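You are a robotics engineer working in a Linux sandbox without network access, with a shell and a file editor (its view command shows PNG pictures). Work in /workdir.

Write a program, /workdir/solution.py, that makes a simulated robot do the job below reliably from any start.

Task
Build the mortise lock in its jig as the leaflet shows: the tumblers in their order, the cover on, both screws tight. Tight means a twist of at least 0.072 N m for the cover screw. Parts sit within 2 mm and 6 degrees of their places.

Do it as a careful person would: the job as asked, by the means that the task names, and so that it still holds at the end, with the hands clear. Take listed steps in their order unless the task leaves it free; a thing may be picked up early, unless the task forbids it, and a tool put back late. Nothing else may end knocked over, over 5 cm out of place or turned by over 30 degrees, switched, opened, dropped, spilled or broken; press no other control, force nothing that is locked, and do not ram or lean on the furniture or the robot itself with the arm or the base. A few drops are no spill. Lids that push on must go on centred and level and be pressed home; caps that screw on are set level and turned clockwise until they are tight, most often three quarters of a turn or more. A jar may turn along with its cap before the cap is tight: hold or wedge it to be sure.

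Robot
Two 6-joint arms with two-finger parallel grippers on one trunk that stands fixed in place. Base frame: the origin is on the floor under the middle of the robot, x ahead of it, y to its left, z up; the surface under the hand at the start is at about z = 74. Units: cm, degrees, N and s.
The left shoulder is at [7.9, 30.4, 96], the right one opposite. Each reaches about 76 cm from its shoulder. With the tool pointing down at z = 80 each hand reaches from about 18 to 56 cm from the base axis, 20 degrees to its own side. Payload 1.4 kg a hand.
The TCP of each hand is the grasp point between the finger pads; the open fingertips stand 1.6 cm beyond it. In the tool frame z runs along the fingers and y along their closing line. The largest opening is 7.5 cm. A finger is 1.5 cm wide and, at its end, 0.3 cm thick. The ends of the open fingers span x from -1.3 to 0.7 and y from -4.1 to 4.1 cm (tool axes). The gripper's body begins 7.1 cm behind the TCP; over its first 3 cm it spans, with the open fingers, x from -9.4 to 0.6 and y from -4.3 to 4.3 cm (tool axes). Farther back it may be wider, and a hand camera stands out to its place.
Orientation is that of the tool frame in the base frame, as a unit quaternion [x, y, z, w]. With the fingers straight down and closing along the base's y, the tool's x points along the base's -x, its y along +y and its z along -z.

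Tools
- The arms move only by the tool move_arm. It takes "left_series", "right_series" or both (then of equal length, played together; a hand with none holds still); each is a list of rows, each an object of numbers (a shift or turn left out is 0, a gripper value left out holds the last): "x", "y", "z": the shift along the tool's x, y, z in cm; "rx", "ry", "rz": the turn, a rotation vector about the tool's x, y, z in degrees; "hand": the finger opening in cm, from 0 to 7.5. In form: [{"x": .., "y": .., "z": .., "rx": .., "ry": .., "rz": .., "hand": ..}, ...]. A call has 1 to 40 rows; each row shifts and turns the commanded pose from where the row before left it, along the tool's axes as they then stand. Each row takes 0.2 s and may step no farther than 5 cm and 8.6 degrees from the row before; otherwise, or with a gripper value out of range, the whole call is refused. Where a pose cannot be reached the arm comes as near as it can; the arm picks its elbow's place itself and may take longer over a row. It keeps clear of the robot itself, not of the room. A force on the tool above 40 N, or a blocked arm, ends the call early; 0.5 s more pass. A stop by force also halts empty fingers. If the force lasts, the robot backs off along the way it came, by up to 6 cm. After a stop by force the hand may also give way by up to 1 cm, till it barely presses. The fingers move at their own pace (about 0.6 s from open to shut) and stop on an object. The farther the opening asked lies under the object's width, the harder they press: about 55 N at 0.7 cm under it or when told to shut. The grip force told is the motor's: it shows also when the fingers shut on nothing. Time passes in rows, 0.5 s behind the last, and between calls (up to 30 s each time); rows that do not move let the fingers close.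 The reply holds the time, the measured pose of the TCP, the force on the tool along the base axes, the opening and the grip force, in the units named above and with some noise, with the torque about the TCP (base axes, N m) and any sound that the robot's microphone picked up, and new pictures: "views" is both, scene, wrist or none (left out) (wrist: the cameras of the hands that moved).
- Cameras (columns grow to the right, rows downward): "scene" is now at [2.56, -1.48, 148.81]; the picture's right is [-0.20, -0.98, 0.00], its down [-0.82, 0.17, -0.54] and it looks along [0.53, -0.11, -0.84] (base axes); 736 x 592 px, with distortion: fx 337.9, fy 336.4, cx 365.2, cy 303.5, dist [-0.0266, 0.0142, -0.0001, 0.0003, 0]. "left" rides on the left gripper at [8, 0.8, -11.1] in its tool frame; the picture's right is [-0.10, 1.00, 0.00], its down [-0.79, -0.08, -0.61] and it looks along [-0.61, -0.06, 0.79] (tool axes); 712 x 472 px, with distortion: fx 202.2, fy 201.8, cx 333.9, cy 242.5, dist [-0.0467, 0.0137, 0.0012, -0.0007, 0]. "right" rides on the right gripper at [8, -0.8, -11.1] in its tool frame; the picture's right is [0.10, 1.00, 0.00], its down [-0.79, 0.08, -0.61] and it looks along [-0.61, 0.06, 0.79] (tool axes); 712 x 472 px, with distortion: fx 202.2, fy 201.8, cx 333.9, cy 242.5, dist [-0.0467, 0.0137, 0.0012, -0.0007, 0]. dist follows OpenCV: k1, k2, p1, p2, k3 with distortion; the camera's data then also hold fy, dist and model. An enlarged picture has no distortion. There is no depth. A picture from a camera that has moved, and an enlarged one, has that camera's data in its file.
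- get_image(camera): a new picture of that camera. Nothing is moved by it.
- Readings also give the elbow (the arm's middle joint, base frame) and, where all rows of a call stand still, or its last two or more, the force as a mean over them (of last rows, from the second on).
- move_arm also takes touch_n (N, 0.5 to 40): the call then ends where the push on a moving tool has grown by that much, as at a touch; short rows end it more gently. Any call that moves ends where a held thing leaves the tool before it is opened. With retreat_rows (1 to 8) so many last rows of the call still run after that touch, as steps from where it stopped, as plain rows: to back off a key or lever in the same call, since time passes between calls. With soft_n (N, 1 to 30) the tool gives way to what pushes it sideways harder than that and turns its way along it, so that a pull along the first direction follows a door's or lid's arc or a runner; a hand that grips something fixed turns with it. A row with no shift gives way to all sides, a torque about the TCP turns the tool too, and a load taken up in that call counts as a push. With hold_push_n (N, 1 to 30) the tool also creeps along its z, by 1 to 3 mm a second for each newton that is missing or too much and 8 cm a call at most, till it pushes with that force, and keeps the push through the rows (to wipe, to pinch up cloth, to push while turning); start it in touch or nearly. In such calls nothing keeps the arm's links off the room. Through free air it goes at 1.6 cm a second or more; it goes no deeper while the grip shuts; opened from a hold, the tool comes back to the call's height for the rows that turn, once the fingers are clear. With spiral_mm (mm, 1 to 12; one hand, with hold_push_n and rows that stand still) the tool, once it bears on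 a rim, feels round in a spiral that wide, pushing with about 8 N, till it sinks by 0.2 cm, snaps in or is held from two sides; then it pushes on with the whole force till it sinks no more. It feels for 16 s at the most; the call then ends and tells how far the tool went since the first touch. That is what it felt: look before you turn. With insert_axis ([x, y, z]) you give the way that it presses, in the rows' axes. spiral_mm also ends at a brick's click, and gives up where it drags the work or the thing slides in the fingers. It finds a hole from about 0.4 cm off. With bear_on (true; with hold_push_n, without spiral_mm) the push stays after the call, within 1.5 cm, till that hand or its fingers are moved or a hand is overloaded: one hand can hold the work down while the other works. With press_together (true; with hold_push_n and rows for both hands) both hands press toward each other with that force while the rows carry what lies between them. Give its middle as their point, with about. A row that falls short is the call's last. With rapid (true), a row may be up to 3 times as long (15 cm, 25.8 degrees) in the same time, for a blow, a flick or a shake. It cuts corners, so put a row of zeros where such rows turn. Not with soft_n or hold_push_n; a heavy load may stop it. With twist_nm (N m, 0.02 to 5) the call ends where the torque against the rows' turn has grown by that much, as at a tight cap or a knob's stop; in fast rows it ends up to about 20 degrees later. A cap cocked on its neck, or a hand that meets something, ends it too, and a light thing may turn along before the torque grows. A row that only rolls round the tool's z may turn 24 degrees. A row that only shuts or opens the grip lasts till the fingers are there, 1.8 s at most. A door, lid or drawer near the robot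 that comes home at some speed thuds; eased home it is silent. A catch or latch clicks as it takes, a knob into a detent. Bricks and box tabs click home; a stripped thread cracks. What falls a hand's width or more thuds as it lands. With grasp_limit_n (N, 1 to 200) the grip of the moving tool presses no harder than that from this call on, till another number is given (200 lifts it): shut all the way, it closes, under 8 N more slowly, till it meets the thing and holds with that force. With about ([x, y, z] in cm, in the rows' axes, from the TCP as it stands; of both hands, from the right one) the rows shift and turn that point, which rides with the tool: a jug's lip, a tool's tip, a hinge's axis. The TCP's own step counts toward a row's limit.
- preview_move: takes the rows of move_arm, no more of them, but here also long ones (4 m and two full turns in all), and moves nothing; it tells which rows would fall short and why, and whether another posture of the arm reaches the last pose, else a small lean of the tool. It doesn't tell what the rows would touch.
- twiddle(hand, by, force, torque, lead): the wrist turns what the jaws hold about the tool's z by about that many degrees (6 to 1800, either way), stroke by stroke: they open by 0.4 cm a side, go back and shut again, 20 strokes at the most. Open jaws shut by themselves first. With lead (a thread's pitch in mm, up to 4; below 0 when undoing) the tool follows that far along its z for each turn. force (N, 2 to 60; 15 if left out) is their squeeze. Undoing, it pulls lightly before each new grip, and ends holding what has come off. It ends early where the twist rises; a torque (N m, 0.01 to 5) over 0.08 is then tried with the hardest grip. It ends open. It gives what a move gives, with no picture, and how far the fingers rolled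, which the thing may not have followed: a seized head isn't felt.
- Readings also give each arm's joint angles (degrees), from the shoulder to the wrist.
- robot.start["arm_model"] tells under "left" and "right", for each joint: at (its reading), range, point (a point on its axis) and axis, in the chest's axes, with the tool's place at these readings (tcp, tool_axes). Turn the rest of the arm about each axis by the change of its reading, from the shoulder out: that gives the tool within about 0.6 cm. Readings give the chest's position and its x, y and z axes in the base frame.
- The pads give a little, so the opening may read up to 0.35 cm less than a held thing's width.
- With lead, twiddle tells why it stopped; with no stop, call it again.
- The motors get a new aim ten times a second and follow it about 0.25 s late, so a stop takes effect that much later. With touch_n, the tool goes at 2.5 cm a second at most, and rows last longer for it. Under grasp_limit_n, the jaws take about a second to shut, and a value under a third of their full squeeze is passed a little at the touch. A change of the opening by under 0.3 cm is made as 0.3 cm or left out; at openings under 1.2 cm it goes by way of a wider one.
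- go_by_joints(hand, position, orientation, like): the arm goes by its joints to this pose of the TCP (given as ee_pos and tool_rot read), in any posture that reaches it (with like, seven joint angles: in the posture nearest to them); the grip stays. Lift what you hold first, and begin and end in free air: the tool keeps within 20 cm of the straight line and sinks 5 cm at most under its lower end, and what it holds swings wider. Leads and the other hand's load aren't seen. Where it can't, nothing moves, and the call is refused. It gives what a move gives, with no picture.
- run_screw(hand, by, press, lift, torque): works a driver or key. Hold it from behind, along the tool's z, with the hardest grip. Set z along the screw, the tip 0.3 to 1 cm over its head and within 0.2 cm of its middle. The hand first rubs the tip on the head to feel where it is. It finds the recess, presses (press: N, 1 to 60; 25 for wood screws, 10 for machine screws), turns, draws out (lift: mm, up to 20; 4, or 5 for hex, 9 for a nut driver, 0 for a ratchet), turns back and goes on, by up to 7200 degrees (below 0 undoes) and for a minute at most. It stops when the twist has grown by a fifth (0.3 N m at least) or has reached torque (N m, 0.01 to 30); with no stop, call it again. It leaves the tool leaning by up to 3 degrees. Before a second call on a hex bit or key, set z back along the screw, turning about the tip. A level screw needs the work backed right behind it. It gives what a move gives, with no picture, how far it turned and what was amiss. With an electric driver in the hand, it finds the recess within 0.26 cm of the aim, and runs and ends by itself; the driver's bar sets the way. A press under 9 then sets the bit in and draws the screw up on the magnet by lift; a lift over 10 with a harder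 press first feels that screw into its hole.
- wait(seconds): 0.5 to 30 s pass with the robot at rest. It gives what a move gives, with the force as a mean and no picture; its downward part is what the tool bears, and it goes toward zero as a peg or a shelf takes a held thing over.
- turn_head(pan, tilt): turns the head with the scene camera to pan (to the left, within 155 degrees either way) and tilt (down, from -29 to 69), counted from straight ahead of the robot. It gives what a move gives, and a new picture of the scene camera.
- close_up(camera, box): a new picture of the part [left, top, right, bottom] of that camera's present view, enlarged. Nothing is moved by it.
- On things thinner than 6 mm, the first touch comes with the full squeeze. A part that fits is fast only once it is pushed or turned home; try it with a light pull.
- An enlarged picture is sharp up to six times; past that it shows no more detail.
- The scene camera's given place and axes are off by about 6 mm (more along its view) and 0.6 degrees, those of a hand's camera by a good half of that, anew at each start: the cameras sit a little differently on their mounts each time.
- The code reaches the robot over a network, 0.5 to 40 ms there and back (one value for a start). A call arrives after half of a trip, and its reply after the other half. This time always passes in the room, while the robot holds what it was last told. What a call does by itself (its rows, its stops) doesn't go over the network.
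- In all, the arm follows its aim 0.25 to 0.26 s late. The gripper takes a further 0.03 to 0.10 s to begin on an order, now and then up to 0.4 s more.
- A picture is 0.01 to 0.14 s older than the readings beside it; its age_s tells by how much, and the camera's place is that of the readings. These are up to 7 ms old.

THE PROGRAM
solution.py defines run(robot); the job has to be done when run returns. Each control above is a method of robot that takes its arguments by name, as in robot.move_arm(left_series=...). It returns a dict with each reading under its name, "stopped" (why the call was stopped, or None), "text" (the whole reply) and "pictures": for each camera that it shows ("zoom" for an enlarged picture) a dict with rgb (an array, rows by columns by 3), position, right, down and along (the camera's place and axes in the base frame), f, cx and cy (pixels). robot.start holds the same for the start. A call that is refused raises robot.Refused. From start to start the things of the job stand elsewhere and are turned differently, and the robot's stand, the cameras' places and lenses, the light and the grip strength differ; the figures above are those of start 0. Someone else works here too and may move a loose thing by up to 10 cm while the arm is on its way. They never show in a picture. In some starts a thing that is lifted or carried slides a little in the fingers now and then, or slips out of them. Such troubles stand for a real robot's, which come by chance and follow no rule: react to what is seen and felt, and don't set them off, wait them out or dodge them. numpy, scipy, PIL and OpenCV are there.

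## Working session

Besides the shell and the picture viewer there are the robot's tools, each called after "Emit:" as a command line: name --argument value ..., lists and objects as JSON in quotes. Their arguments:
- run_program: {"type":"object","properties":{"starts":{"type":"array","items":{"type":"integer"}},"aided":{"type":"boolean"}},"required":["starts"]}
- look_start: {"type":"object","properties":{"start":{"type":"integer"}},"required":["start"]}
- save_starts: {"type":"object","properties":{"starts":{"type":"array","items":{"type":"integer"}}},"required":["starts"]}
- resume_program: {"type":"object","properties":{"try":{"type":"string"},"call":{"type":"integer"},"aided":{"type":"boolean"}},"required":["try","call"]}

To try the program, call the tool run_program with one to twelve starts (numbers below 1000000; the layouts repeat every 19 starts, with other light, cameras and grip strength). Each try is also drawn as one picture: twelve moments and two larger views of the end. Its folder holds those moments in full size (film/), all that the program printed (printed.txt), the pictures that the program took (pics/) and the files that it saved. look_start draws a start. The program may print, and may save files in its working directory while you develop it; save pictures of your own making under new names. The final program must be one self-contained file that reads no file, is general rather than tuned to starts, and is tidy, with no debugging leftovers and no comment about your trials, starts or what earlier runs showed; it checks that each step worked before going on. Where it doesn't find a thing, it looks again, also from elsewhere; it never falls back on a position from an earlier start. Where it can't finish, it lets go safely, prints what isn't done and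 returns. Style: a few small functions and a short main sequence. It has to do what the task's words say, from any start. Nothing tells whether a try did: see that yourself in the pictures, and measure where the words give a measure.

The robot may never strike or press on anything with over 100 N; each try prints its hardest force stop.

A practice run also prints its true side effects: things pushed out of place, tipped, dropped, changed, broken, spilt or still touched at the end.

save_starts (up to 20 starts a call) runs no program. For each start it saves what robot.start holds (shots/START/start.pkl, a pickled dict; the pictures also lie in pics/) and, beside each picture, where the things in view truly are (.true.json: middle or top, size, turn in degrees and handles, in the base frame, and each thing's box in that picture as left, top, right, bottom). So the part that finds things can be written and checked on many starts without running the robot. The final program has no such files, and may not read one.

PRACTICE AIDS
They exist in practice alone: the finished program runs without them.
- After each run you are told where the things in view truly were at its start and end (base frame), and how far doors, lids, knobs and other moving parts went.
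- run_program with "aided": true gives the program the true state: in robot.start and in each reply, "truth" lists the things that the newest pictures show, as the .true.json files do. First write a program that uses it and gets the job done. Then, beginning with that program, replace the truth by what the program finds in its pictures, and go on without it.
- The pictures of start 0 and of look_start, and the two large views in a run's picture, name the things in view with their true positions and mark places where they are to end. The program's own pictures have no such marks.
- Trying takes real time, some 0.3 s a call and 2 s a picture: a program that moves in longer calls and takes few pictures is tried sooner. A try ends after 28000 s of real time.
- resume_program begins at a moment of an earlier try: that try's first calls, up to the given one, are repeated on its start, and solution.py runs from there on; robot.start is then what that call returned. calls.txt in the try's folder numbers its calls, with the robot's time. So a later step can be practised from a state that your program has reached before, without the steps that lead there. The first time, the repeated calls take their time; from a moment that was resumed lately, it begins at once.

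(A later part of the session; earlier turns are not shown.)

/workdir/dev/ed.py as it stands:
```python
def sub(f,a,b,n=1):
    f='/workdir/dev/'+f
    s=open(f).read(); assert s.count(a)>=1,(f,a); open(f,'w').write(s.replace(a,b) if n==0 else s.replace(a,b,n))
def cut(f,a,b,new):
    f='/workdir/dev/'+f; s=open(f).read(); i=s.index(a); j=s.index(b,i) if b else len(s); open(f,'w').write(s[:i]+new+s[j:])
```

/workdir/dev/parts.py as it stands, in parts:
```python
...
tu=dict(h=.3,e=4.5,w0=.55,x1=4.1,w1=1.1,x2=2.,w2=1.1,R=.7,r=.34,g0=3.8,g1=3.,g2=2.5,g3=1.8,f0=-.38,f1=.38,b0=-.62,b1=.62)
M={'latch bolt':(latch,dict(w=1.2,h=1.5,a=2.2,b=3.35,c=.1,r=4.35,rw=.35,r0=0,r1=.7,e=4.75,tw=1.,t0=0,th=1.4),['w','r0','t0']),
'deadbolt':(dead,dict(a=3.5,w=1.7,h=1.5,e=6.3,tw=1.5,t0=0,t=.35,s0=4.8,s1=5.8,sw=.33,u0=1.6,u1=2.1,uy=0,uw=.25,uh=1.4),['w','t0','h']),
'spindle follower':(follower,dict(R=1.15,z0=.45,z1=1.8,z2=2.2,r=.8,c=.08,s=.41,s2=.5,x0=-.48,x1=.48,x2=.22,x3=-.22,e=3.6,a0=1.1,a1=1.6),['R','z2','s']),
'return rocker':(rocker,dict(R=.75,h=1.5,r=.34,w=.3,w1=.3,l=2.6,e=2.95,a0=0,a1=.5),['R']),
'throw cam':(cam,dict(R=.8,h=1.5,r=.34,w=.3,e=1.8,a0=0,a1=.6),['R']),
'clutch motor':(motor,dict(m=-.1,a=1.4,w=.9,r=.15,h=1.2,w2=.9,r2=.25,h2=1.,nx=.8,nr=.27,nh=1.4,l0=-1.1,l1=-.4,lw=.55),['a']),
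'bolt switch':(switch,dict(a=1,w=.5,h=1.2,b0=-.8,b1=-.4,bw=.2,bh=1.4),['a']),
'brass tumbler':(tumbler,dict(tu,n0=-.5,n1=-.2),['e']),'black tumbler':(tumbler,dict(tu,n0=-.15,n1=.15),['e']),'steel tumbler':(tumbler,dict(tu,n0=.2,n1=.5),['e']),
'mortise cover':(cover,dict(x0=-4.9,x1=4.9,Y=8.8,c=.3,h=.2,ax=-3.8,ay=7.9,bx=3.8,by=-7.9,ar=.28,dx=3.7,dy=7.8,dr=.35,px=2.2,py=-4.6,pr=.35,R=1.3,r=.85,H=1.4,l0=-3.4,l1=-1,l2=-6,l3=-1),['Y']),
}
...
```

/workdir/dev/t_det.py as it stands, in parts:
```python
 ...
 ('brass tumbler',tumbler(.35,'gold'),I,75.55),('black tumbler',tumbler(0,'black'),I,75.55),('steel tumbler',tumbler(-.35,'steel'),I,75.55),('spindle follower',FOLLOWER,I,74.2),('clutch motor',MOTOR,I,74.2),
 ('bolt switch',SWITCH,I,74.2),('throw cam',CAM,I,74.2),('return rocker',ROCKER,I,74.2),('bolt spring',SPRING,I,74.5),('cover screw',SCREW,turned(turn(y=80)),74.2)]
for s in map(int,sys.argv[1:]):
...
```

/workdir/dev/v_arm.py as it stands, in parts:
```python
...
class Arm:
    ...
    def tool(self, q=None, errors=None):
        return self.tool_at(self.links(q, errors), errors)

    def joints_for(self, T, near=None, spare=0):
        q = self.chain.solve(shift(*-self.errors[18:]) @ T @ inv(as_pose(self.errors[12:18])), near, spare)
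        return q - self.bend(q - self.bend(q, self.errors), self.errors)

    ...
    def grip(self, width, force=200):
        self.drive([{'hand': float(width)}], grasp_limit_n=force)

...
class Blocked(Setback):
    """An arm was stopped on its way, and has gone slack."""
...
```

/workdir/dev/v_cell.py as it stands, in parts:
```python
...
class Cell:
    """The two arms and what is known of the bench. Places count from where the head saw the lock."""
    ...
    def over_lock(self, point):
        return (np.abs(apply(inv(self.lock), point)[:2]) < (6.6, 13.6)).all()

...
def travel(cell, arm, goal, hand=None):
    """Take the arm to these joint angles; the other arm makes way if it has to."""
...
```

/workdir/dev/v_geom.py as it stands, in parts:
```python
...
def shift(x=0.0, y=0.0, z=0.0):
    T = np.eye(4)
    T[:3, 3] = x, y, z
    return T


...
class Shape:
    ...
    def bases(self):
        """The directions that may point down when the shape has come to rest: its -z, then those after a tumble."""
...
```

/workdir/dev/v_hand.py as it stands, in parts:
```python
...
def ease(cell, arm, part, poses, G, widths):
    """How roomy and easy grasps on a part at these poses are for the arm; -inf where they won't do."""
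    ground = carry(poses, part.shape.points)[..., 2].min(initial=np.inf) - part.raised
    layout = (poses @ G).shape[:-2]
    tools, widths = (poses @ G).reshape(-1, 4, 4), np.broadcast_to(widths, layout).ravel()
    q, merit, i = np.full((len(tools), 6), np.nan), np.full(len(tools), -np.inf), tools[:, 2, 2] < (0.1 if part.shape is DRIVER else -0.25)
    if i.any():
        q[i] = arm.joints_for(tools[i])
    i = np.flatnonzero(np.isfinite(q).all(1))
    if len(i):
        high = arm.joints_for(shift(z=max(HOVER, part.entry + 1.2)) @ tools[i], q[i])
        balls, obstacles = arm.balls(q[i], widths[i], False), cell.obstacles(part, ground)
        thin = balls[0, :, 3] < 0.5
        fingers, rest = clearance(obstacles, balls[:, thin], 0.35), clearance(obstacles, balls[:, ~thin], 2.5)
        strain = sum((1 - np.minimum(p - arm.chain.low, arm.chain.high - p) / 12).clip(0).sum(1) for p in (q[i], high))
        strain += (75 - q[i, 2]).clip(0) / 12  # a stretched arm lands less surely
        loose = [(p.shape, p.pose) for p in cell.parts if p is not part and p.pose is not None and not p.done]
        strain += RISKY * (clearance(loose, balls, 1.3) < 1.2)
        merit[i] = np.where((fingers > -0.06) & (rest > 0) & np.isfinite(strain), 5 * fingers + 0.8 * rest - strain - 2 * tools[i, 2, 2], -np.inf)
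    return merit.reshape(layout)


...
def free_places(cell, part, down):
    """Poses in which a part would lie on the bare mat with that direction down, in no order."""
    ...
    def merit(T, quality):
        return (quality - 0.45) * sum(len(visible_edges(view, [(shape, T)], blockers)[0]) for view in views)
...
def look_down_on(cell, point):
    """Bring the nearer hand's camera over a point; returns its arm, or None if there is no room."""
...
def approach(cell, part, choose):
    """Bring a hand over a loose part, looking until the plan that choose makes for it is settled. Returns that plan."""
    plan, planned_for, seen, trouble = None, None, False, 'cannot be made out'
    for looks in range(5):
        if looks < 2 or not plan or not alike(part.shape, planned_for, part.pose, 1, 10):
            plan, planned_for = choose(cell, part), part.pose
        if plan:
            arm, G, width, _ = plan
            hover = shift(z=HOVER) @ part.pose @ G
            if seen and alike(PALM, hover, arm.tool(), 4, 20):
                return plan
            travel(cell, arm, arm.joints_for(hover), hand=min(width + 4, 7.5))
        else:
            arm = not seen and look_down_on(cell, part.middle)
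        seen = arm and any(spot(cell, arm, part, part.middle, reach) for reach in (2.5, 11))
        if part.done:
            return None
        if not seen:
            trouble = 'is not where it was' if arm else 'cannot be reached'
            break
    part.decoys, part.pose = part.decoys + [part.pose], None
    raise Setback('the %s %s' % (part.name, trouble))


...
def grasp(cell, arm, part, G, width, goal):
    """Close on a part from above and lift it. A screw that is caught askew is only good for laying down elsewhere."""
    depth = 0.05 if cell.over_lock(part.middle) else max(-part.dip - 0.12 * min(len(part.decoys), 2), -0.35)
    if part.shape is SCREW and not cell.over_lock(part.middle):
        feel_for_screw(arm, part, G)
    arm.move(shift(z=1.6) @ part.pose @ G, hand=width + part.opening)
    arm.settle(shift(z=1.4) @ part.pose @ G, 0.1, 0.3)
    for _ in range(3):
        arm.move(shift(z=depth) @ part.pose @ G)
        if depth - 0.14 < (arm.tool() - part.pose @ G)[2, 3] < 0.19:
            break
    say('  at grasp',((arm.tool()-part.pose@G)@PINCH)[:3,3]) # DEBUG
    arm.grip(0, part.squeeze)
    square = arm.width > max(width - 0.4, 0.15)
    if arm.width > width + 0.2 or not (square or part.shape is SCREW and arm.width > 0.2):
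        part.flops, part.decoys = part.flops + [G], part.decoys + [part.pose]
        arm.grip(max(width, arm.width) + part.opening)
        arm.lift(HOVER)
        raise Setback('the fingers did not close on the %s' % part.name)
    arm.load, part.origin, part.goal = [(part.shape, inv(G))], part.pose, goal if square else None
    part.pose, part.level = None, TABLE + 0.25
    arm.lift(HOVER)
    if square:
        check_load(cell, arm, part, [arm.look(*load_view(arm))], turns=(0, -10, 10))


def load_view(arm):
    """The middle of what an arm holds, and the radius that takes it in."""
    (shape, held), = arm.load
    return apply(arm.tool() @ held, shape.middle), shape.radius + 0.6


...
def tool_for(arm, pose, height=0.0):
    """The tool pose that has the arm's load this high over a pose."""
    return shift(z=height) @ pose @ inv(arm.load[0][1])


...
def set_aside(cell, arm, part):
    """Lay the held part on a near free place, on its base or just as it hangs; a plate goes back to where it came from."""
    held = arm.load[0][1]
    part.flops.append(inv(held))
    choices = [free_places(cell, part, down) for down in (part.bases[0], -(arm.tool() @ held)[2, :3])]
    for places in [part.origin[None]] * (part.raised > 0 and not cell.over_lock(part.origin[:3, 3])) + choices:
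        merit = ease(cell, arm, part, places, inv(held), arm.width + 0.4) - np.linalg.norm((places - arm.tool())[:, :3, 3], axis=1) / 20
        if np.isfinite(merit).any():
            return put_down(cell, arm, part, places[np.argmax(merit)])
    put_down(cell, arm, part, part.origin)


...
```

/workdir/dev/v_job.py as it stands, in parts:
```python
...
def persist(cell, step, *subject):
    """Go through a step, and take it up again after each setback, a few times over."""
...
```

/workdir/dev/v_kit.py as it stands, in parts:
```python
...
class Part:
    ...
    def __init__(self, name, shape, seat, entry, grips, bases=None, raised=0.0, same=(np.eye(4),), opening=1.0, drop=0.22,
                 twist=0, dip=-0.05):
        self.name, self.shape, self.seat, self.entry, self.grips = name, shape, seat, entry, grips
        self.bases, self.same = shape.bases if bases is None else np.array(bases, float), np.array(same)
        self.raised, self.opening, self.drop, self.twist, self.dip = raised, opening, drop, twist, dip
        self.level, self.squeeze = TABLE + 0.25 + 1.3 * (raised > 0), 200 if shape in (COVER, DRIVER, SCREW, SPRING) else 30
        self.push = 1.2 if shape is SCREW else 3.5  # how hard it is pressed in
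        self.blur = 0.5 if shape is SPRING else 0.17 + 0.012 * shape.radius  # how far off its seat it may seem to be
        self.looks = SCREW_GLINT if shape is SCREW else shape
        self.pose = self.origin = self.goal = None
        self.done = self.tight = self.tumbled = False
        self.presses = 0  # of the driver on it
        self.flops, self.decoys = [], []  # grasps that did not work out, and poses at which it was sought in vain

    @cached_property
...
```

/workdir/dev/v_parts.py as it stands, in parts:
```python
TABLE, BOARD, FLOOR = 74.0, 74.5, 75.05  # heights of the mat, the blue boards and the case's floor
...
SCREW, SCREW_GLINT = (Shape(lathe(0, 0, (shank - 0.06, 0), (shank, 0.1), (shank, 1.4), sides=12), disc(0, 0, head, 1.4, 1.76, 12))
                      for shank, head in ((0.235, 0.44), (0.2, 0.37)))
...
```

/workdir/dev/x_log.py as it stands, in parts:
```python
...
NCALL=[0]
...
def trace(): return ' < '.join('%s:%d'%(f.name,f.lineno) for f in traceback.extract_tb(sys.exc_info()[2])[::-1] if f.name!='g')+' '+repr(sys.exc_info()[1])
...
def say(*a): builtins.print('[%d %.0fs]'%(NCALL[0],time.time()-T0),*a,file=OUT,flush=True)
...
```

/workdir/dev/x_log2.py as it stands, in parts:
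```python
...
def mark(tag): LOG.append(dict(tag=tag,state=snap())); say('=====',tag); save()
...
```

```bash
cd /workdir/dev; cat > /tmp/e1.py <<'E'
from ed import *
sub('v_hand.py','''        merit[i] = np.where((fingers > -0.06) & (rest > 0) & np.isfinite(strain), 5 * fingers + 0.8 * rest - strain - 2 * tools[i, 2, 2], -np.inf)''','''        fits = (fingers > -0.06 - part.leeway) & (rest > 0) & np.isfinite(strain)
        merit[i] = np.where(fits, 5 * fingers + 0.8 * rest - strain - 2 * tools[i, 2, 2], -np.inf)''')
sub('v_hand.py','''    for looks in range(5):
        if looks < 2''','''    for looks in range(7):
        if looks < 2''')
sub('v_hand.py','''        else:
            arm = not seen and look_down_on(cell, part.middle)
''','''        elif seen and part.leeway < 0.4:
            part.leeway += 0.15
            continue
        else:
            arm = not seen and look_down_on(cell, part.middle)
''')
sub('v_hand.py','''    part.pose, part.level = None, TABLE + 0.25
''','''    part.pose, part.level, part.leeway = None, TABLE + 0.25, 0
''')
sub('v_kit.py','''        self.presses = 0  # of the driver on it
''','''        self.presses = 0  # of the driver on it
        self.leeway = 0  # how far the fingers may brush other things, where it lies hemmed in
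''')
sub('v_hand.py','''    """Lay the held part on a near free place, on its base or just as it hangs; a plate goes back to where it came from."""''','''    """Lay the held part on a near free place, on its base or just as it hangs; failing that, where it came from."""''')
sub('v_hand.py','''    choices = [free_places(cell, part, down) for down in (part.bases[0], -(arm.tool() @ held)[2, :3])]
    for places in [part.origin[None]] * (part.raised > 0 and not cell.over_lock(part.origin[:3, 3])) + choices:
''','''    for down in part.bases[0], -(arm.tool() @ held)[2, :3]:
        places = free_places(cell, part, down)
''')
E
PYTHONPATH=$PYTHONPATH:. python3 /tmp/e1.py
cat > x40.py <<'E'


# stress test: parts are let fall on purpose
NAMES=dict(switch='bolt switch',motor='clutch motor',latch='latch bolt',spring='bolt spring',follower='spindle follower',cam='throw cam',rocker='return rocker',cover='mortise cover')
TRUTH={}
class Counting(Counting):
    def __getattr__(s,n):
        f=super().__getattr__(n)
        def g(*a,**k):
            out=f(*a,**k); t=out.get('truth') or []
            if isinstance(t,dict): t=t.get('things',[])
            for name in {x['name'] for x in t}: TRUTH[name]=(NCALL[0],[x for x in t if x['name']==name])
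            return out
        return g
def truth(p):
    n,T=TRUTH.get(NAMES.get(p.name,'cover screw' if p.shape is SCREW else p.name),(0,[]))
    return ' '.join('@%d %s yaw %s tilt %s'%(n,t['centre'],t.get('yaw'),t.get('tilt')) for t in T)
_spot=spot
def spot(cell,arm,part,*a):
    r=_spot(cell,arm,part,*a); say('   TRUE',truth(part)); return r
DROPPED=set(); _deliver=deliver
def deliver(cell,arm,part,goal):
    rng=np.random.default_rng([int(abs(cell.lock[0,3])*1000),cell.parts.index(part)]); how=rng.choice(['seat','way','no'],p=[.4,.3,.3])
    if part.name in DROPPED or goal is None or how=='no' or not cell.over_lock(goal[:3,3]): return _deliver(cell,arm,part,goal)
    DROPPED.add(part.name)
    T=tool_for(arm,goal,part.entry+rng.uniform(.5,2.5))
    if how=='seat': q=arm.joints_for(shift(*rng.normal(0,.35,2))@T,spare=3)
    else:
        q=arm.q+(arm.joints_for(T,spare=3)-arm.q)*rng.uniform(.1,.7); q=arm.joints_for(shift(z=rng.uniform(1,5))@arm.tool(q),q,3)
    travel(cell,arm,q); say('DROP',how,part.name,load_view(arm)[0],'lock',cell.lock[:3,3])
    arm.grip(arm.width+1.5); raise Blocked('let fall')
def run(robot):
    cell = Cell(robot)
    try:
        persist(cell, take_stock)
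        for arm in cell.arms: persist(cell, calibrate, arm)
        mark('uncover'); persist(cell, uncover)
        for part in cell.parts:
            mark(part.name)
            if part is cell.screws[0]: persist(cell, take_stock)
            try: persist(cell, fit_part, part)
            except Exception:
                say('FAILED',part.name,trace()); persist(cell,stand_down); part.done=True; part.pose=None
            say('   END',*['%s %s;'%(p.name[:5],truth(p)) for p in cell.parts if p.done]) if part.name in('steel tumbler','right screw') else 0
    except Exception: say(trace())
    mark('end'); persist(cell, stand_down)
E
./m x_log x_log2 x40; cp -r /workdir/dev/v_*.py /tmp/; mkdir -p bak69; cp v_*.py bak69/; python3 -c "
import sys; sys.path.insert(0,'/workdir'); import os; os.chdir('/tmp'); import solution"; python3 t7.py 20 22
```

```text
20 14s UNCOVER ('right', array([ 42., -54.])); switch r^r 1s; brass tumbler rr 2s; right screw rr 3s; drv right h-0 t30 d3.5 tw0 e74
22 8s rocker r^r 2s; cover r e58 1s; drv right h-0 t42 d3.5 tw0 e74
```

Emit:
run_program --starts '[154,156,157,162,164,166]' --aided true

```text
start 154: the program did not end by itself; ended at 1079 s after 315 calls; force stops 0; side effects: none; picture: runs/069_start154/film.png
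truly, at the start (base frame, cm): latch bolt middle [60.7, 17.6, 75.2], turned 1.0 degrees; bolt spring middle [55.0, 22.2, 75.1], turned -83.0 degrees; spindle follower middle [44.4, 5.0, 75.1], turned 41.0 degrees; return rocker middle [53.9, 30.4, 75.2], turned -171.0 degrees; throw cam middle [34.2, 26.2, 74.7], turned -21.0 degrees; clutch motor middle [35.6, 19.4, 74.7], turned 64.0 degrees; deadbolt middle [56.3, -27.8, 75.2], turned 42.0 degrees; brass tumbler middle [45.8, -33.5, 75.4], turned -86.0 degrees; black tumbler middle [46.2, -39.0, 75.4], turned -86.0 degrees; steel tumbler middle [45.4, -28.0, 75.4], turned -86.0 degrees; bolt switch middle [36.5, -42.3, 74.7], turned 22.0 degrees; mortise cover middle [39.0, -9.9, 76.2], turned 99.0 degrees; cover screw middle [58.1, -37.3, 74.9], turned 115.0 degrees; cover plate rest middle [39.1, -8.6, 74.7], turned -88.0 degrees; latch parts board middle [50.3, 24.0, 74.5], turned -83.0 degrees; bolt parts board middle [50.2, -34.7, 74.8], turned -86.0 degrees
truly, at the end (base frame, cm): latch bolt middle [60.7, 17.6, 75.2], turned 1.0 degrees; bolt spring middle [55.0, 22.2, 75.1], turned -83.0 degrees; spindle follower middle [44.4, 5.0, 75.1], turned 41.0 degrees; return rocker middle [53.9, 30.4, 75.2], turned -171.0 degrees; throw cam middle [34.2, 26.2, 74.7], turned -21.0 degrees; clutch motor middle [53.2, -3.2, 76.3], turned -103.0 degrees; deadbolt middle [56.3, -27.8, 75.2], turned 42.0 degrees; brass tumbler middle [45.8, -33.5, 75.4], turned -86.0 degrees; black tumbler middle [46.2, -39.0, 75.4], turned -86.0 degrees; steel tumbler middle [45.4, -28.0, 75.4], turned -86.0 degrees; bolt switch middle [54.3, -12.4, 75.7], turned -91.0 degrees; mortise cover middle [39.0, -9.9, 76.2], turned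 99.0 degrees; cover screw middle [58.1, -37.3, 74.9], turned 115.0 degrees; mortise case middle [55.3, -5.0, 76.0], turned -90.0 degrees; cover plate rest middle [39.1, -8.6, 74.7], turned -88.0 degrees; mortise lock leaflet middle [77.3, -0.9, 87.3], turned -93.0 degrees
truly, parts that move: way bar (green end pushed in: it drives in; red: o slides from -5 (shut) to 5 (open) mm: 5 at the start, 5 to 5 on the way, 5 at the end; electric cross screwdriver shaft turns from 0 (shut) to 360 (open) degrees: 0 at the start, 0 to 0 on the way, 0 at the end
Setback: let fall
The motor has slipped out.
Setback: the motor is not where it was
Setback: the fingers did not close on the motor
Setback: the motor is not where it was
Setback: the motor is not where it was
Setback: the motor is not where it was
Setback: the motor is not where it was

start 156: the program ran to its end; ended at 6990 s after 2331 calls; force stops 0; side effects: none; picture: runs/069_start156/film.png
truly, at the start (base frame, cm): latch bolt middle [37.1, 40.4, 74.8], turned 39.0 degrees; bolt spring middle [48.0, 20.1, 75.1], turned -90.0 degrees; spindle follower middle [65.9, 6.5, 75.1], turned 168.0 degrees; return rocker middle [34.8, -17.8, 74.7], turned 54.0 degrees; throw cam middle [49.4, 23.7, 75.2], turned 164.0 degrees; clutch motor middle [40.6, -15.7, 74.7], turned 140.0 degrees; deadbolt middle [53.7, -31.3, 75.2], turned 2.0 degrees; brass tumbler middle [40.9, -34.2, 75.4], turned -89.0 degrees; black tumbler middle [41.1, -39.7, 75.4], turned -89.0 degrees; steel tumbler middle [40.8, -28.7, 75.4], turned -89.0 degrees; bolt switch middle [32.2, -32.0, 74.7], turned -131.0 degrees; mortise cover middle [35.3, 0.5, 76.2], turned -94.0 degrees; cover screw middle [38.2,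 -25.3, 74.9], turned -108.0 degrees; cover screw middle [28.4, -19.5, 74.3], turned -172.0 degrees; cover plate rest middle [36.5, -5.0, 74.7], turned -90.0 degrees; bolt parts board middle [45.3, -35.6, 74.8], turned -89.0 degrees
truly, at the end (base frame, cm): latch bolt middle [48.0, 0.8, 75.8], turned -90.0 degrees; bolt spring middle [53.5, 0.9, 75.7], turned -89.0 degrees; spindle follower middle [51.5, -2.1, 75.9], turned -91.0 degrees; return rocker middle [53.9, -5.0, 75.8], turned -89.0 degrees; throw cam middle [48.5, -5.7, 75.8], turned 27.0 degrees; clutch motor middle [47.8, -2.7, 75.7], turned -89.0 degrees; deadbolt middle [49.0, -9.5, 75.8], turned -90.0 degrees; brass tumbler middle [51.3, -10.8, 75.7], turned 90.0 degrees; black tumbler middle [51.6, -7.1, 75.4], turned -106.0 degrees; steel tumbler middle [50.9, -9.5, 75.8], turned -92.0 degrees; bolt switch middle [49.3, -12.5, 75.9], turned -90.0 degrees; mortise cover middle [50.5, -5.0, 77.4], turned -90.0 degrees; cover screw middle [46.7, 3.0, 76.8], turned 144.0 degrees; cover screw middle [54.1, -12.2, 77.8], turned 177.0 degrees
truly, parts that move: way bar (green end pushed in: it drives in; red: o slides from -5 (shut) to 5 (open) mm: 5 at the start, 5 to 5 on the way, 5 at the end
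.
Setback: the left arm cannot reach there
Setback: the fingers did not close on the cam
Setback: let fall
The rocker has slipped out.
Setback: let fall
The deadbolt has slipped out.
Setback: let fall
The brass tumbler has slipped out.
Setback: the brass tumbler cannot be reached
Setback: the brass tumbler cannot be reached
Setback: the fingers did not close on the brass tumbler
Setback: the brass tumbler is not where it was
Setback: the brass tumbler cannot be reached
Setback: the fingers did not close on the brass tumbler
Setback: the brass tumbler cannot be reached
Setback: the brass tumbler is not to be seen
Setback: the brass tumbler is not to be seen
Setback: the brass tumbler is not to be seen
Setback: the brass tumbler is not to be seen
Setback: let fall
The black tumbler has slipped out.
Setback: the black tumbler is not where it was
Setback: the black tumbler cannot be reached
Setback: the fingers did not close on the black tumbler
Setback: the black tumbler cannot be reached
Setback: the black tumbler is not where it was
Setback: the black tumbler is not where it was
Setback: the black tumbler cannot be reached
Setback: the black tumbler cannot be reached
Setback: the black tumbler is not where it was
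Setback: the black tumbler is not to be seen
Setback: the black tumbler is not to be seen
Setback: let fall
The steel tumbler has slipped out.
Setback: the steel tumbler does not sit right
Setback: the steel tumbler is not where it was
Setback: the steel tumbler is not where it was
Setback: the steel tumbler is not where it was
Setback: the steel tumbler is not where it was
Setback: the steel tumbler is not where it was
Setback: the steel tumbler is not where it was
Setback: the steel tumbler is not where it was
Setback: the steel tumbler is not where it was
Setback: the fingers did not close on the steel tumbler
Setback: the steel tumbler is not where it was
Setback: let fall
The cover has slipped out.
Setback: let fall
The right screw has slipped out.
Setback: the right screw is not where it was
Setback: the right screw is not where it was
Setback: the right screw is not where it was
Setback: the right screw is not where it was
Setback: the right screw is not where it was
Setback: the right screw is not where it was
Setback: the right screw is not where it was
Setback: the right screw is not where it was
Setback: the right screw is not where it was
Setback: the fingers did not close on the right screw
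Setback: the right screw is not where it was

start 157: the program crashed; ended at 3538 s after 1584 calls; force stops 0; side effects: mortise spring is still touched; picture: runs/069_start157/film.png
truly, at the start (base frame, cm): latch bolt middle [58.3, 9.7, 74.8], turned -19.0 degrees; bolt spring middle [48.0, 15.1, 75.1], turned -90.0 degrees; spindle follower middle [58.2, 31.0, 75.1], turned 50.0 degrees; return rocker middle [54.4, 20.6, 75.1], turned 155.0 degrees; throw cam middle [36.5, 9.1, 75.2], turned -71.0 degrees; clutch motor middle [31.4, 6.1, 74.7], turned -39.0 degrees; deadbolt middle [34.5, -43.3, 75.1], turned -4.0 degrees; brass tumbler middle [41.0, -37.0, 75.4], turned -91.0 degrees; black tumbler middle [40.9, -42.5, 75.4], turned -91.0 degrees; steel tumbler middle [41.1, -31.5, 75.4], turned -91.0 degrees; bolt switch middle [47.0, -57.5, 74.7], turned -104.0 degrees; mortise cover middle [36.9, -9.1, 76.2], turned 89.0 degrees; cover screw middle [35.0, -32.5, 74.6], turned 141.0 degrees; cover plate rest middle [37.3, -6.1, 74.7], turned -92.0 degrees; bolt parts board middle [45.3, -38.6, 74.8], turned -91.0 degrees; mortise case middle [50.3, -10.0, 76.0], turned -90.0 degrees
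truly, at the end (base frame, cm): latch bolt middle [48.7, -4.1, 75.8], turned -90.0 degrees; bolt spring middle [53.6, -4.1, 78.2], turned -29.0 degrees; spindle follower middle [58.2, 31.0, 75.1], turned 50.0 degrees; return rocker middle [54.4, 20.5, 75.1], turned 155.0 degrees; throw cam middle [43.5, 18.2, 75.2], turned -102.0 degrees; clutch motor middle [47.9, -7.7, 75.7], turned -90.0 degrees; deadbolt middle [34.5, -43.3, 75.1], turned -4.0 degrees; brass tumbler middle [41.0, -37.0, 75.4], turned -91.0 degrees; black tumbler middle [40.9, -42.5, 75.4], turned -91.0 degrees; steel tumbler middle [41.1, -31.5, 75.4], turned -91.0 degrees; bolt switch middle [49.4, -17.4, 75.8], turned -90.0 degrees; mortise cover middle [36.8, -9.6, 76.2], turned 103.0 degrees; cover screw middle [35.0, -32.6, 74.6], turned 140.0 degrees; mortise case middle [50.4, -10.0, 76.0], turned -90.0 degrees; cover plate rest middle [37.3, -6.1, 74.7], turned -92.0 degrees; mortise lock leaflet middle [74.6, -0.1, 87.3], turned -87.0 degrees
truly, parts that move: way bar (green end pushed in: it drives in; red: o slides from -5 (shut) to 5 (open) mm: 5 at the start, 5 to 5 on the way, 5 at the end; electric cross screwdriver shaft turns from 0 (shut) to 360 (open) degrees: 0 at the start, 0 to 0 on the way, 0 at the end
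t go in
Setback: the spring does not go in
Setback: the right arm cannot reach there
Setback: the right arm cannot reach there
Setback: the right arm cannot reach there
Setback: the right arm cannot reach there
Setback: the right arm cannot reach there
Setback: the right arm cannot reach there
Setback: the right arm cannot reach there
Setback: the right arm cannot reach there
Setback: the right arm cannot reach there
Setback: the right arm cannot reach there
Setback: the right arm cannot reach there
Setback: the right arm cannot reach there
Setback: the right arm cannot reach there
Setback: the right arm cannot reach there
Setback: the right arm cannot reach there
Setback: the right arm cannot reach there
Setback: the right arm cannot reach there
Setback: the right arm cannot reach there
Setback: the right arm cannot reach there
Setback: the right arm cannot reach there
Setback: the right arm cannot reach there
Setback: the right arm cannot reach there
Setback: the right arm cannot reach there
Setback: the right arm cannot reach there
Setback: the right arm cannot reach there
Traceback (most recent call last):
  File "solution.py", line 2099, in persist
    step(cell, *subject)
    ~~~~^^^^^^^^^^^^^^^^
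  File "solution.py", line 2115, in stand_down
    put_driver_back(cell, arm) if part is cell.driver else set_aside(cell, arm, part)
                                                           ~~~~~~~~~^^^^^^^^^^^^^^^^^
  File "solution.py", line 1808, in set_aside
    put_down(cell, arm, part, part.origin)
    ~~~~~~~~^^^^^^^^^^^^^^^^^^^^^^^^^^^^^^
  File "solution.py", line 1792, in put_down
    travel(cell, arm, arm.joints_for(tool_for(arm, place, HOVER), spare=3))
    ~~~~~~^^^^^^^^^^^^^^^^^^^^^^^^^^^^^^^^^^^^^^^^^^^^^^^^^^^^^^^^^^^^^^^^^
  File "solution.py", line 1252, in travel
    raise Setback('the %s arm cannot reach there' % arm.side)
<run_path>.Setback: the right arm cannot reach there

During handling of the above exception, another exception occurred:

Traceback (most recent call last):
  File "solution.py", line 2292, in run
    mark('end'); persist(cell, stand_down)
                 ~~~~~~~^^^^^^^^^^^^^^^^^^
  File "solution.py", line 2105, in persist
    raise Setback(setback)
<run_path>.Setback: the right arm cannot reach there

start 162: the program ran to its end; ended at 3609 s after 1523 calls; force stops 0; side effects: none; picture: runs/069_start162/film.png
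truly, at the start (base frame, cm): latch bolt middle [50.2, 38.4, 75.0], turned 105.0 degrees; bolt spring middle [50.3, 22.9, 75.1], turned -99.0 degrees; spindle follower middle [38.2, 9.2, 75.1], turned 25.0 degrees; return rocker middle [37.1, 26.7, 75.2], turned -166.0 degrees; throw cam middle [63.9, 26.9, 74.7], turned -13.0 degrees; clutch motor middle [56.1, 19.0, 75.0], turned 118.0 degrees; deadbolt middle [37.2, -47.8, 75.1], turned -99.0 degrees; brass tumbler middle [44.4, -34.5, 75.4], turned -103.0 degrees; black tumbler middle [43.1, -39.9, 75.4], turned -103.0 degrees; steel tumbler middle [45.7, -29.2, 75.4], turned -103.0 degrees; bolt switch middle [32.8, -41.1, 74.7], turned 174.0 degrees; mortise cover middle [40.5, -10.3, 76.0], turned -73.0 degrees; cover screw middle [58.3, -38.1, 74.7], turned 2.0 degrees; latch parts board middle [46.2, 26.0, 74.5], turned -99.0 degrees; bolt parts board middle [48.3, -37.0, 74.8], turned -103.0 degrees
truly, at the end (base frame, cm): latch bolt middle [53.1, 0.8, 75.8], turned -90.0 degrees; bolt spring middle [58.6, 0.8, 75.7], turned -90.0 degrees; spindle follower middle [56.5, -2.2, 75.9], turned -92.0 degrees; return rocker middle [58.8, -5.1, 75.8], turned -89.0 degrees; deadbolt middle [53.9, -9.5, 75.8], turned -90.0 degrees; brass tumbler middle [55.9, -9.6, 75.5], turned -90.0 degrees; steel tumbler middle [55.8, -9.6, 76.1], turned 90.0 degrees; mortise cover middle [55.4, -5.0, 77.4], turned -90.0 degrees; cover screw middle [51.7, 2.9, 76.8], turned 153.0 degrees
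truly, parts that move: way bar (green end pushed in: it drives in; red: o slides from -5 (shut) to 5 (open) mm: 5 at the start, 5 to 5 on the way, 5 at the end
Setback: let fall
The motor has slipped out.
Setback: let fall
The latch has slipped out.
Setback: let fall
The cam has slipped out.
Setback: let fall
The deadbolt has slipped out.
Setback: let fall
The brass tumbler has slipped out.
Setback: let fall
The black tumbler has slipped out.
Setback: the black tumbler cannot be reached
Setback: the black tumbler is not where it was
Setback: the black tumbler is not where it was
Setback: the black tumbler is not where it was
Setback: the black tumbler is not where it was
Setback: the black tumbler is not where it was
Setback: the black tumbler is not where it was
Setback: the black tumbler is not where it was
Setback: the black tumbler is not where it was
Setback: the black tumbler is not where it was
Setback: the black tumbler is not where it was
Setback: let fall
The steel tumbler has slipped out.
Setback: the steel tumbler does not sit right
Setback: the steel tumbler cannot be reached
Setback: the steel tumbler is not where it was
Setback: the steel tumbler is not where it was
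Setback: the steel tumbler is not where it was
Setback: the steel tumbler is not where it was
Setback: the steel tumbler is not where it was
Setback: the steel tumbler is not where it was
Setback: the steel tumbler is not where it was
Setback: the steel tumbler is not where it was
Setback: the steel tumbler is not where it was
Setback: let fall
The left screw has slipped out.
Setback: the left screw is not where it was
Setback: the right screw is not where it was
Setback: the right screw is not where it was
Setback: the fingers did not close on the right screw
Setback: the right screw is not where it was
Setback: the right screw is not where it was
Setback: the right screw is not where it was
Setback: the right screw is not where it was
Setback: the right screw is not where it was
Setback: the right screw is not where it was
Setback: the right screw is not where it was
Setback: the right screw is not where it was
Setback: the right screw is not where it was

start 164: the program ran to its end; ended at 5001 s after 2012 calls; force stops 1, the hardest at 40 N; side effects: none; picture: runs/069_start164/film.png
truly, at the start (base frame, cm): latch bolt middle [32.8, 10.2, 75.1], turned -133.0 degrees; bolt spring middle [48.3, 16.0, 75.1], turned -91.0 degrees; spindle follower middle [65.8, -0.4, 75.1], turned -33.0 degrees; return rocker middle [50.3, 21.0, 75.2], turned -143.0 degrees; throw cam middle [60.4, 34.7, 74.7], turned 116.0 degrees; clutch motor middle [54.6, 26.1, 75.0], turned 100.0 degrees; deadbolt middle [50.4, -28.5, 75.2], turned 115.0 degrees; brass tumbler middle [38.7, -36.5, 75.4], turned -90.0 degrees; black tumbler middle [38.7, -42.0, 75.4], turned -90.0 degrees; steel tumbler middle [38.7, -31.0, 75.4], turned -90.0 degrees; bolt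 switch middle [29.3, -33.0, 74.7], turned -110.0 degrees; mortise cover middle [36.8, -17.7, 76.0], turned 98.0 degrees; cover screw middle [47.6, -36.3, 74.8], turned 93.0 degrees; cover screw middle [34.7, -52.1, 74.4], turned -148.0 degrees; cover plate rest middle [36.3, -9.5, 74.7], turned -81.0 degrees; bolt parts board middle [43.0, -38.0, 74.8], turned -90.0 degrees
truly, at the end (base frame, cm): latch bolt middle [48.1, -4.1, 75.8], turned -90.0 degrees; bolt spring middle [53.6, -4.2, 75.7], turned -90.0 degrees; spindle follower middle [51.5, -7.1, 75.9], turned -91.0 degrees; return rocker middle [53.8, -10.0, 75.8], turned -89.0 degrees; throw cam middle [48.0, -11.5, 75.8], turned -91.0 degrees; deadbolt middle [49.0, -14.5, 75.8], turned -90.0 degrees; brass tumbler middle [51.2, -16.8, 76.0], turned 90.0 degrees; steel tumbler middle [50.8, -14.5, 75.8], turned -92.0 degrees; mortise cover middle [50.5, -10.0, 77.5], turned -90.0 degrees; cover screw middle [46.7, -2.1, 76.8], turned 155.0 degrees
truly, parts that move: way bar (green end pushed in: it drives in; red: o slides from -5 (shut) to 5 (open) mm: 5 at the start, 5 to 5 on the way, 5 at the end; electric cross screwdriver shaft turns from 0 (shut) to 360 (open) degrees: 0 at the start, 0 to 0 on the way, 0 at the end
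e is now the measured one
The cam has slipped out.
Setback: let fall
The rocker has slipped out.
Setback: let fall
The deadbolt has slipped out.
Setback: let fall
The brass tumbler has slipped out.
Setback: the brass tumbler cannot be reached
Setback: the brass tumbler is not to be seen
Setback: the brass tumbler is not to be seen
Setback: the brass tumbler is not to be seen
Setback: the brass tumbler is not to be seen
Setback: the brass tumbler is not to be seen
Setback: the brass tumbler is not to be seen
Setback: the brass tumbler is not to be seen
Setback: the brass tumbler is not to be seen
Setback: the brass tumbler is not to be seen
Setback: the brass tumbler is not to be seen
Setback: let fall
The black tumbler has slipped out.
Setback: the right arm was stopped: stopped in row 4 (right hand): the held thing left the tool; the commanded pose is now the measured one
Setback: the black tumbler is not in the fingers
Setback: the right arm cannot reach there
Setback: the right arm cannot reach there
Setback: the right arm was stopped: stopped in row 6 (right hand): the held thing left the tool; the commanded pose is now the measured one
The black tumbler has slipped out.
Setback: let fall
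The steel tumbler has slipped out.
Setback: the steel tumbler is not where it was
Setback: the steel tumbler is not where it was
Setback: the steel tumbler is not where it was
Setback: the steel tumbler is not where it was
Setback: the steel tumbler is not where it was
Setback: the steel tumbler is not where it was
Setback: the steel tumbler is not where it was
Setback: the steel tumbler is not where it was
Setback: the steel tumbler is not where it was
Setback: the steel tumbler is not where it was
Setback: the steel tumbler is not where it was
Setback: let fall
The cover has slipped out.
Setback: the fingers did not close on the cover
Setback: let fall
The left screw has slipped out.
Setback: the left screw is not where it was
Setback: the right screw is not where it was
Setback: the right screw is not where it was
Setback: the right screw is not where it was
Setback: the right screw is not where it was
Setback: the right screw is not where it was
Setback: the right screw is not where it was
Setback: the fingers did not close on the right screw
Setback: the right screw is not where it was
Setback: the right screw is not where it was
Setback: the right screw is not where it was
Setback: the right screw is not where it was
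Setback: the right screw is not where it was

start 166: the program crashed; ended at 2164 s after 771 calls; force stops 0; side effects: none; picture: runs/069_start166/film.png
truly, at the start (base frame, cm): latch bolt middle [49.6, 5.5, 75.2], turned -108.0 degrees; bolt spring middle [47.1, 14.6, 75.1], turned -91.0 degrees; spindle follower middle [50.6, 34.5, 75.1], turned -64.0 degrees; return rocker middle [40.5, 12.8, 75.2], turned 113.0 degrees; throw cam middle [41.5, 17.9, 75.3], turned -129.0 degrees; clutch motor middle [34.4, 2.6, 74.7], turned 52.0 degrees; deadbolt middle [38.6, -57.7, 74.8], turned 64.0 degrees; brass tumbler middle [40.3, -34.7, 75.4], turned -96.0 degrees; black tumbler middle [39.7, -40.1, 75.4], turned -96.0 degrees; steel tumbler middle [40.9, -29.2, 75.4], turned -96.0 degrees; bolt switch middle [51.5, -30.6, 75.2], turned -140.0 degrees; mortise cover middle [36.9, -10.1, 76.2], turned -89.0 degrees; cover screw middle [29.4, -19.4, 74.3], turned -74.0 degrees; cover screw middle [50.7, -37.2, 74.9], turned -165.0 degrees; bolt parts board middle [44.4, -36.6, 74.8], turned -96.0 degrees; latch parts board middle [42.6, 17.1, 74.5], turned -91.0 degrees
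truly, at the end (base frame, cm): latch bolt middle [48.0, -4.2, 75.8], turned -90.0 degrees; bolt spring middle [53.5, -4.1, 75.7], turned -90.0 degrees; spindle follower middle [51.4, -7.2, 75.9], turned -89.0 degrees; return rocker middle [48.3, -35.7, 75.2], turned -134.0 degrees; throw cam middle [48.1, -11.5, 75.8], turned -93.0 degrees; clutch motor middle [47.8, -7.8, 75.7], turned -90.0 degrees; deadbolt middle [49.0, -14.6, 75.8], turned -90.0 degrees; brass tumbler middle [50.9, -14.6, 75.5], turned -90.0 degrees; black tumbler middle [50.7, -16.9, 76.2], turned 99.0 degrees; steel tumbler middle [40.8, -28.9, 75.4], turned -97.0 degrees; bolt switch middle [49.3, -17.4, 75.7], turned -89.0 degrees; mortise cover middle [36.7, -10.1, 76.2], turned -90.0 degrees; cover screw middle [29.4, -19.4, 74.3], turned -74.0 degrees; cover screw middle [50.4, -37.0, 74.8], turned 141.0 degrees; way bar (green end pushed in: it drives in; red: o middle [61.2, -36.1, 84.8], slid to 0.5 (shut -0.5, open 0.5); electric cross screwdriver shaft middle [61.8, -36.1, 79.5], turned to 0.0 degrees (shut 0.0, open 360.0)
truly, parts that move: way bar (green end pushed in: it drives in; red: o slides from -5 (shut) to 5 (open) mm: 5 at the start, 5 to 5 on the way, 5 at the end; electric cross screwdriver shaft turns from 0 (shut) to 360 (open) degrees: 0 at the start, 0 to 0 on the way, 0 at the end
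r has slipped out.
Setback: the black tumbler cannot be reached
Setback: the right arm finds no free way
Setback: the right arm finds no free way
Setback: the right arm finds no free way
Setback: the right arm finds no free way
Setback: the right arm finds no free way
Setback: the right arm finds no free way
Setback: the right arm finds no free way
Setback: the right arm finds no free way
Setback: the right arm finds no free way
Setback: the right arm finds no free way
Setback: the right arm finds no free way
Setback: the right arm finds no free way
Setback: the right arm finds no free way
Setback: the right arm finds no free way
Setback: the right arm finds no free way
Setback: the right arm finds no free way
Setback: the right arm finds no free way
Setback: the right arm finds no free way
Setback: the right arm finds no free way
Setback: the right arm finds no free way
Setback: the right arm finds no free way
Setback: the right arm finds no free way
Setback: the right arm finds no free way
Setback: the right arm finds no free way
Setback: the right arm finds no free way
Setback: the right arm finds no free way
Setback: the right arm finds no free way
Setback: the right arm finds no free way
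Setback: the right arm finds no free way
Setback: the right arm finds no free way
Setback: the right arm finds no free way
Setback: the right arm finds no free way
Setback: the right arm finds no free way
Setback: the right arm finds no free way
Traceback (most recent call last):
  File "solution.py", line 2099, in persist
    step(cell, *subject)
    ~~~~^^^^^^^^^^^^^^^^
  File "solution.py", line 2117, in stand_down
    park(cell)
    ~~~~^^^^^^
  File "solution.py", line 1269, in park
    travel(cell, arm, arm.parked)
    ~~~~~~^^^^^^^^^^^^^^^^^^^^^^^
  File "solution.py", line 1260, in travel
    raise Setback('the %s arm finds no free way' % arm.side)
<run_path>.Setback: the right arm finds no free way

During handling of the above exception, another exception occurred:

Traceback (most recent call last):
  File "solution.py", line 2292, in run
    mark('end'); persist(cell, stand_down)
                 ~~~~~~~^^^^^^^^^^^^^^^^^^
  File "solution.py", line 2105, in persist
    raise Setback(setback)
<run_path>.Setback: the right arm finds no free way
```

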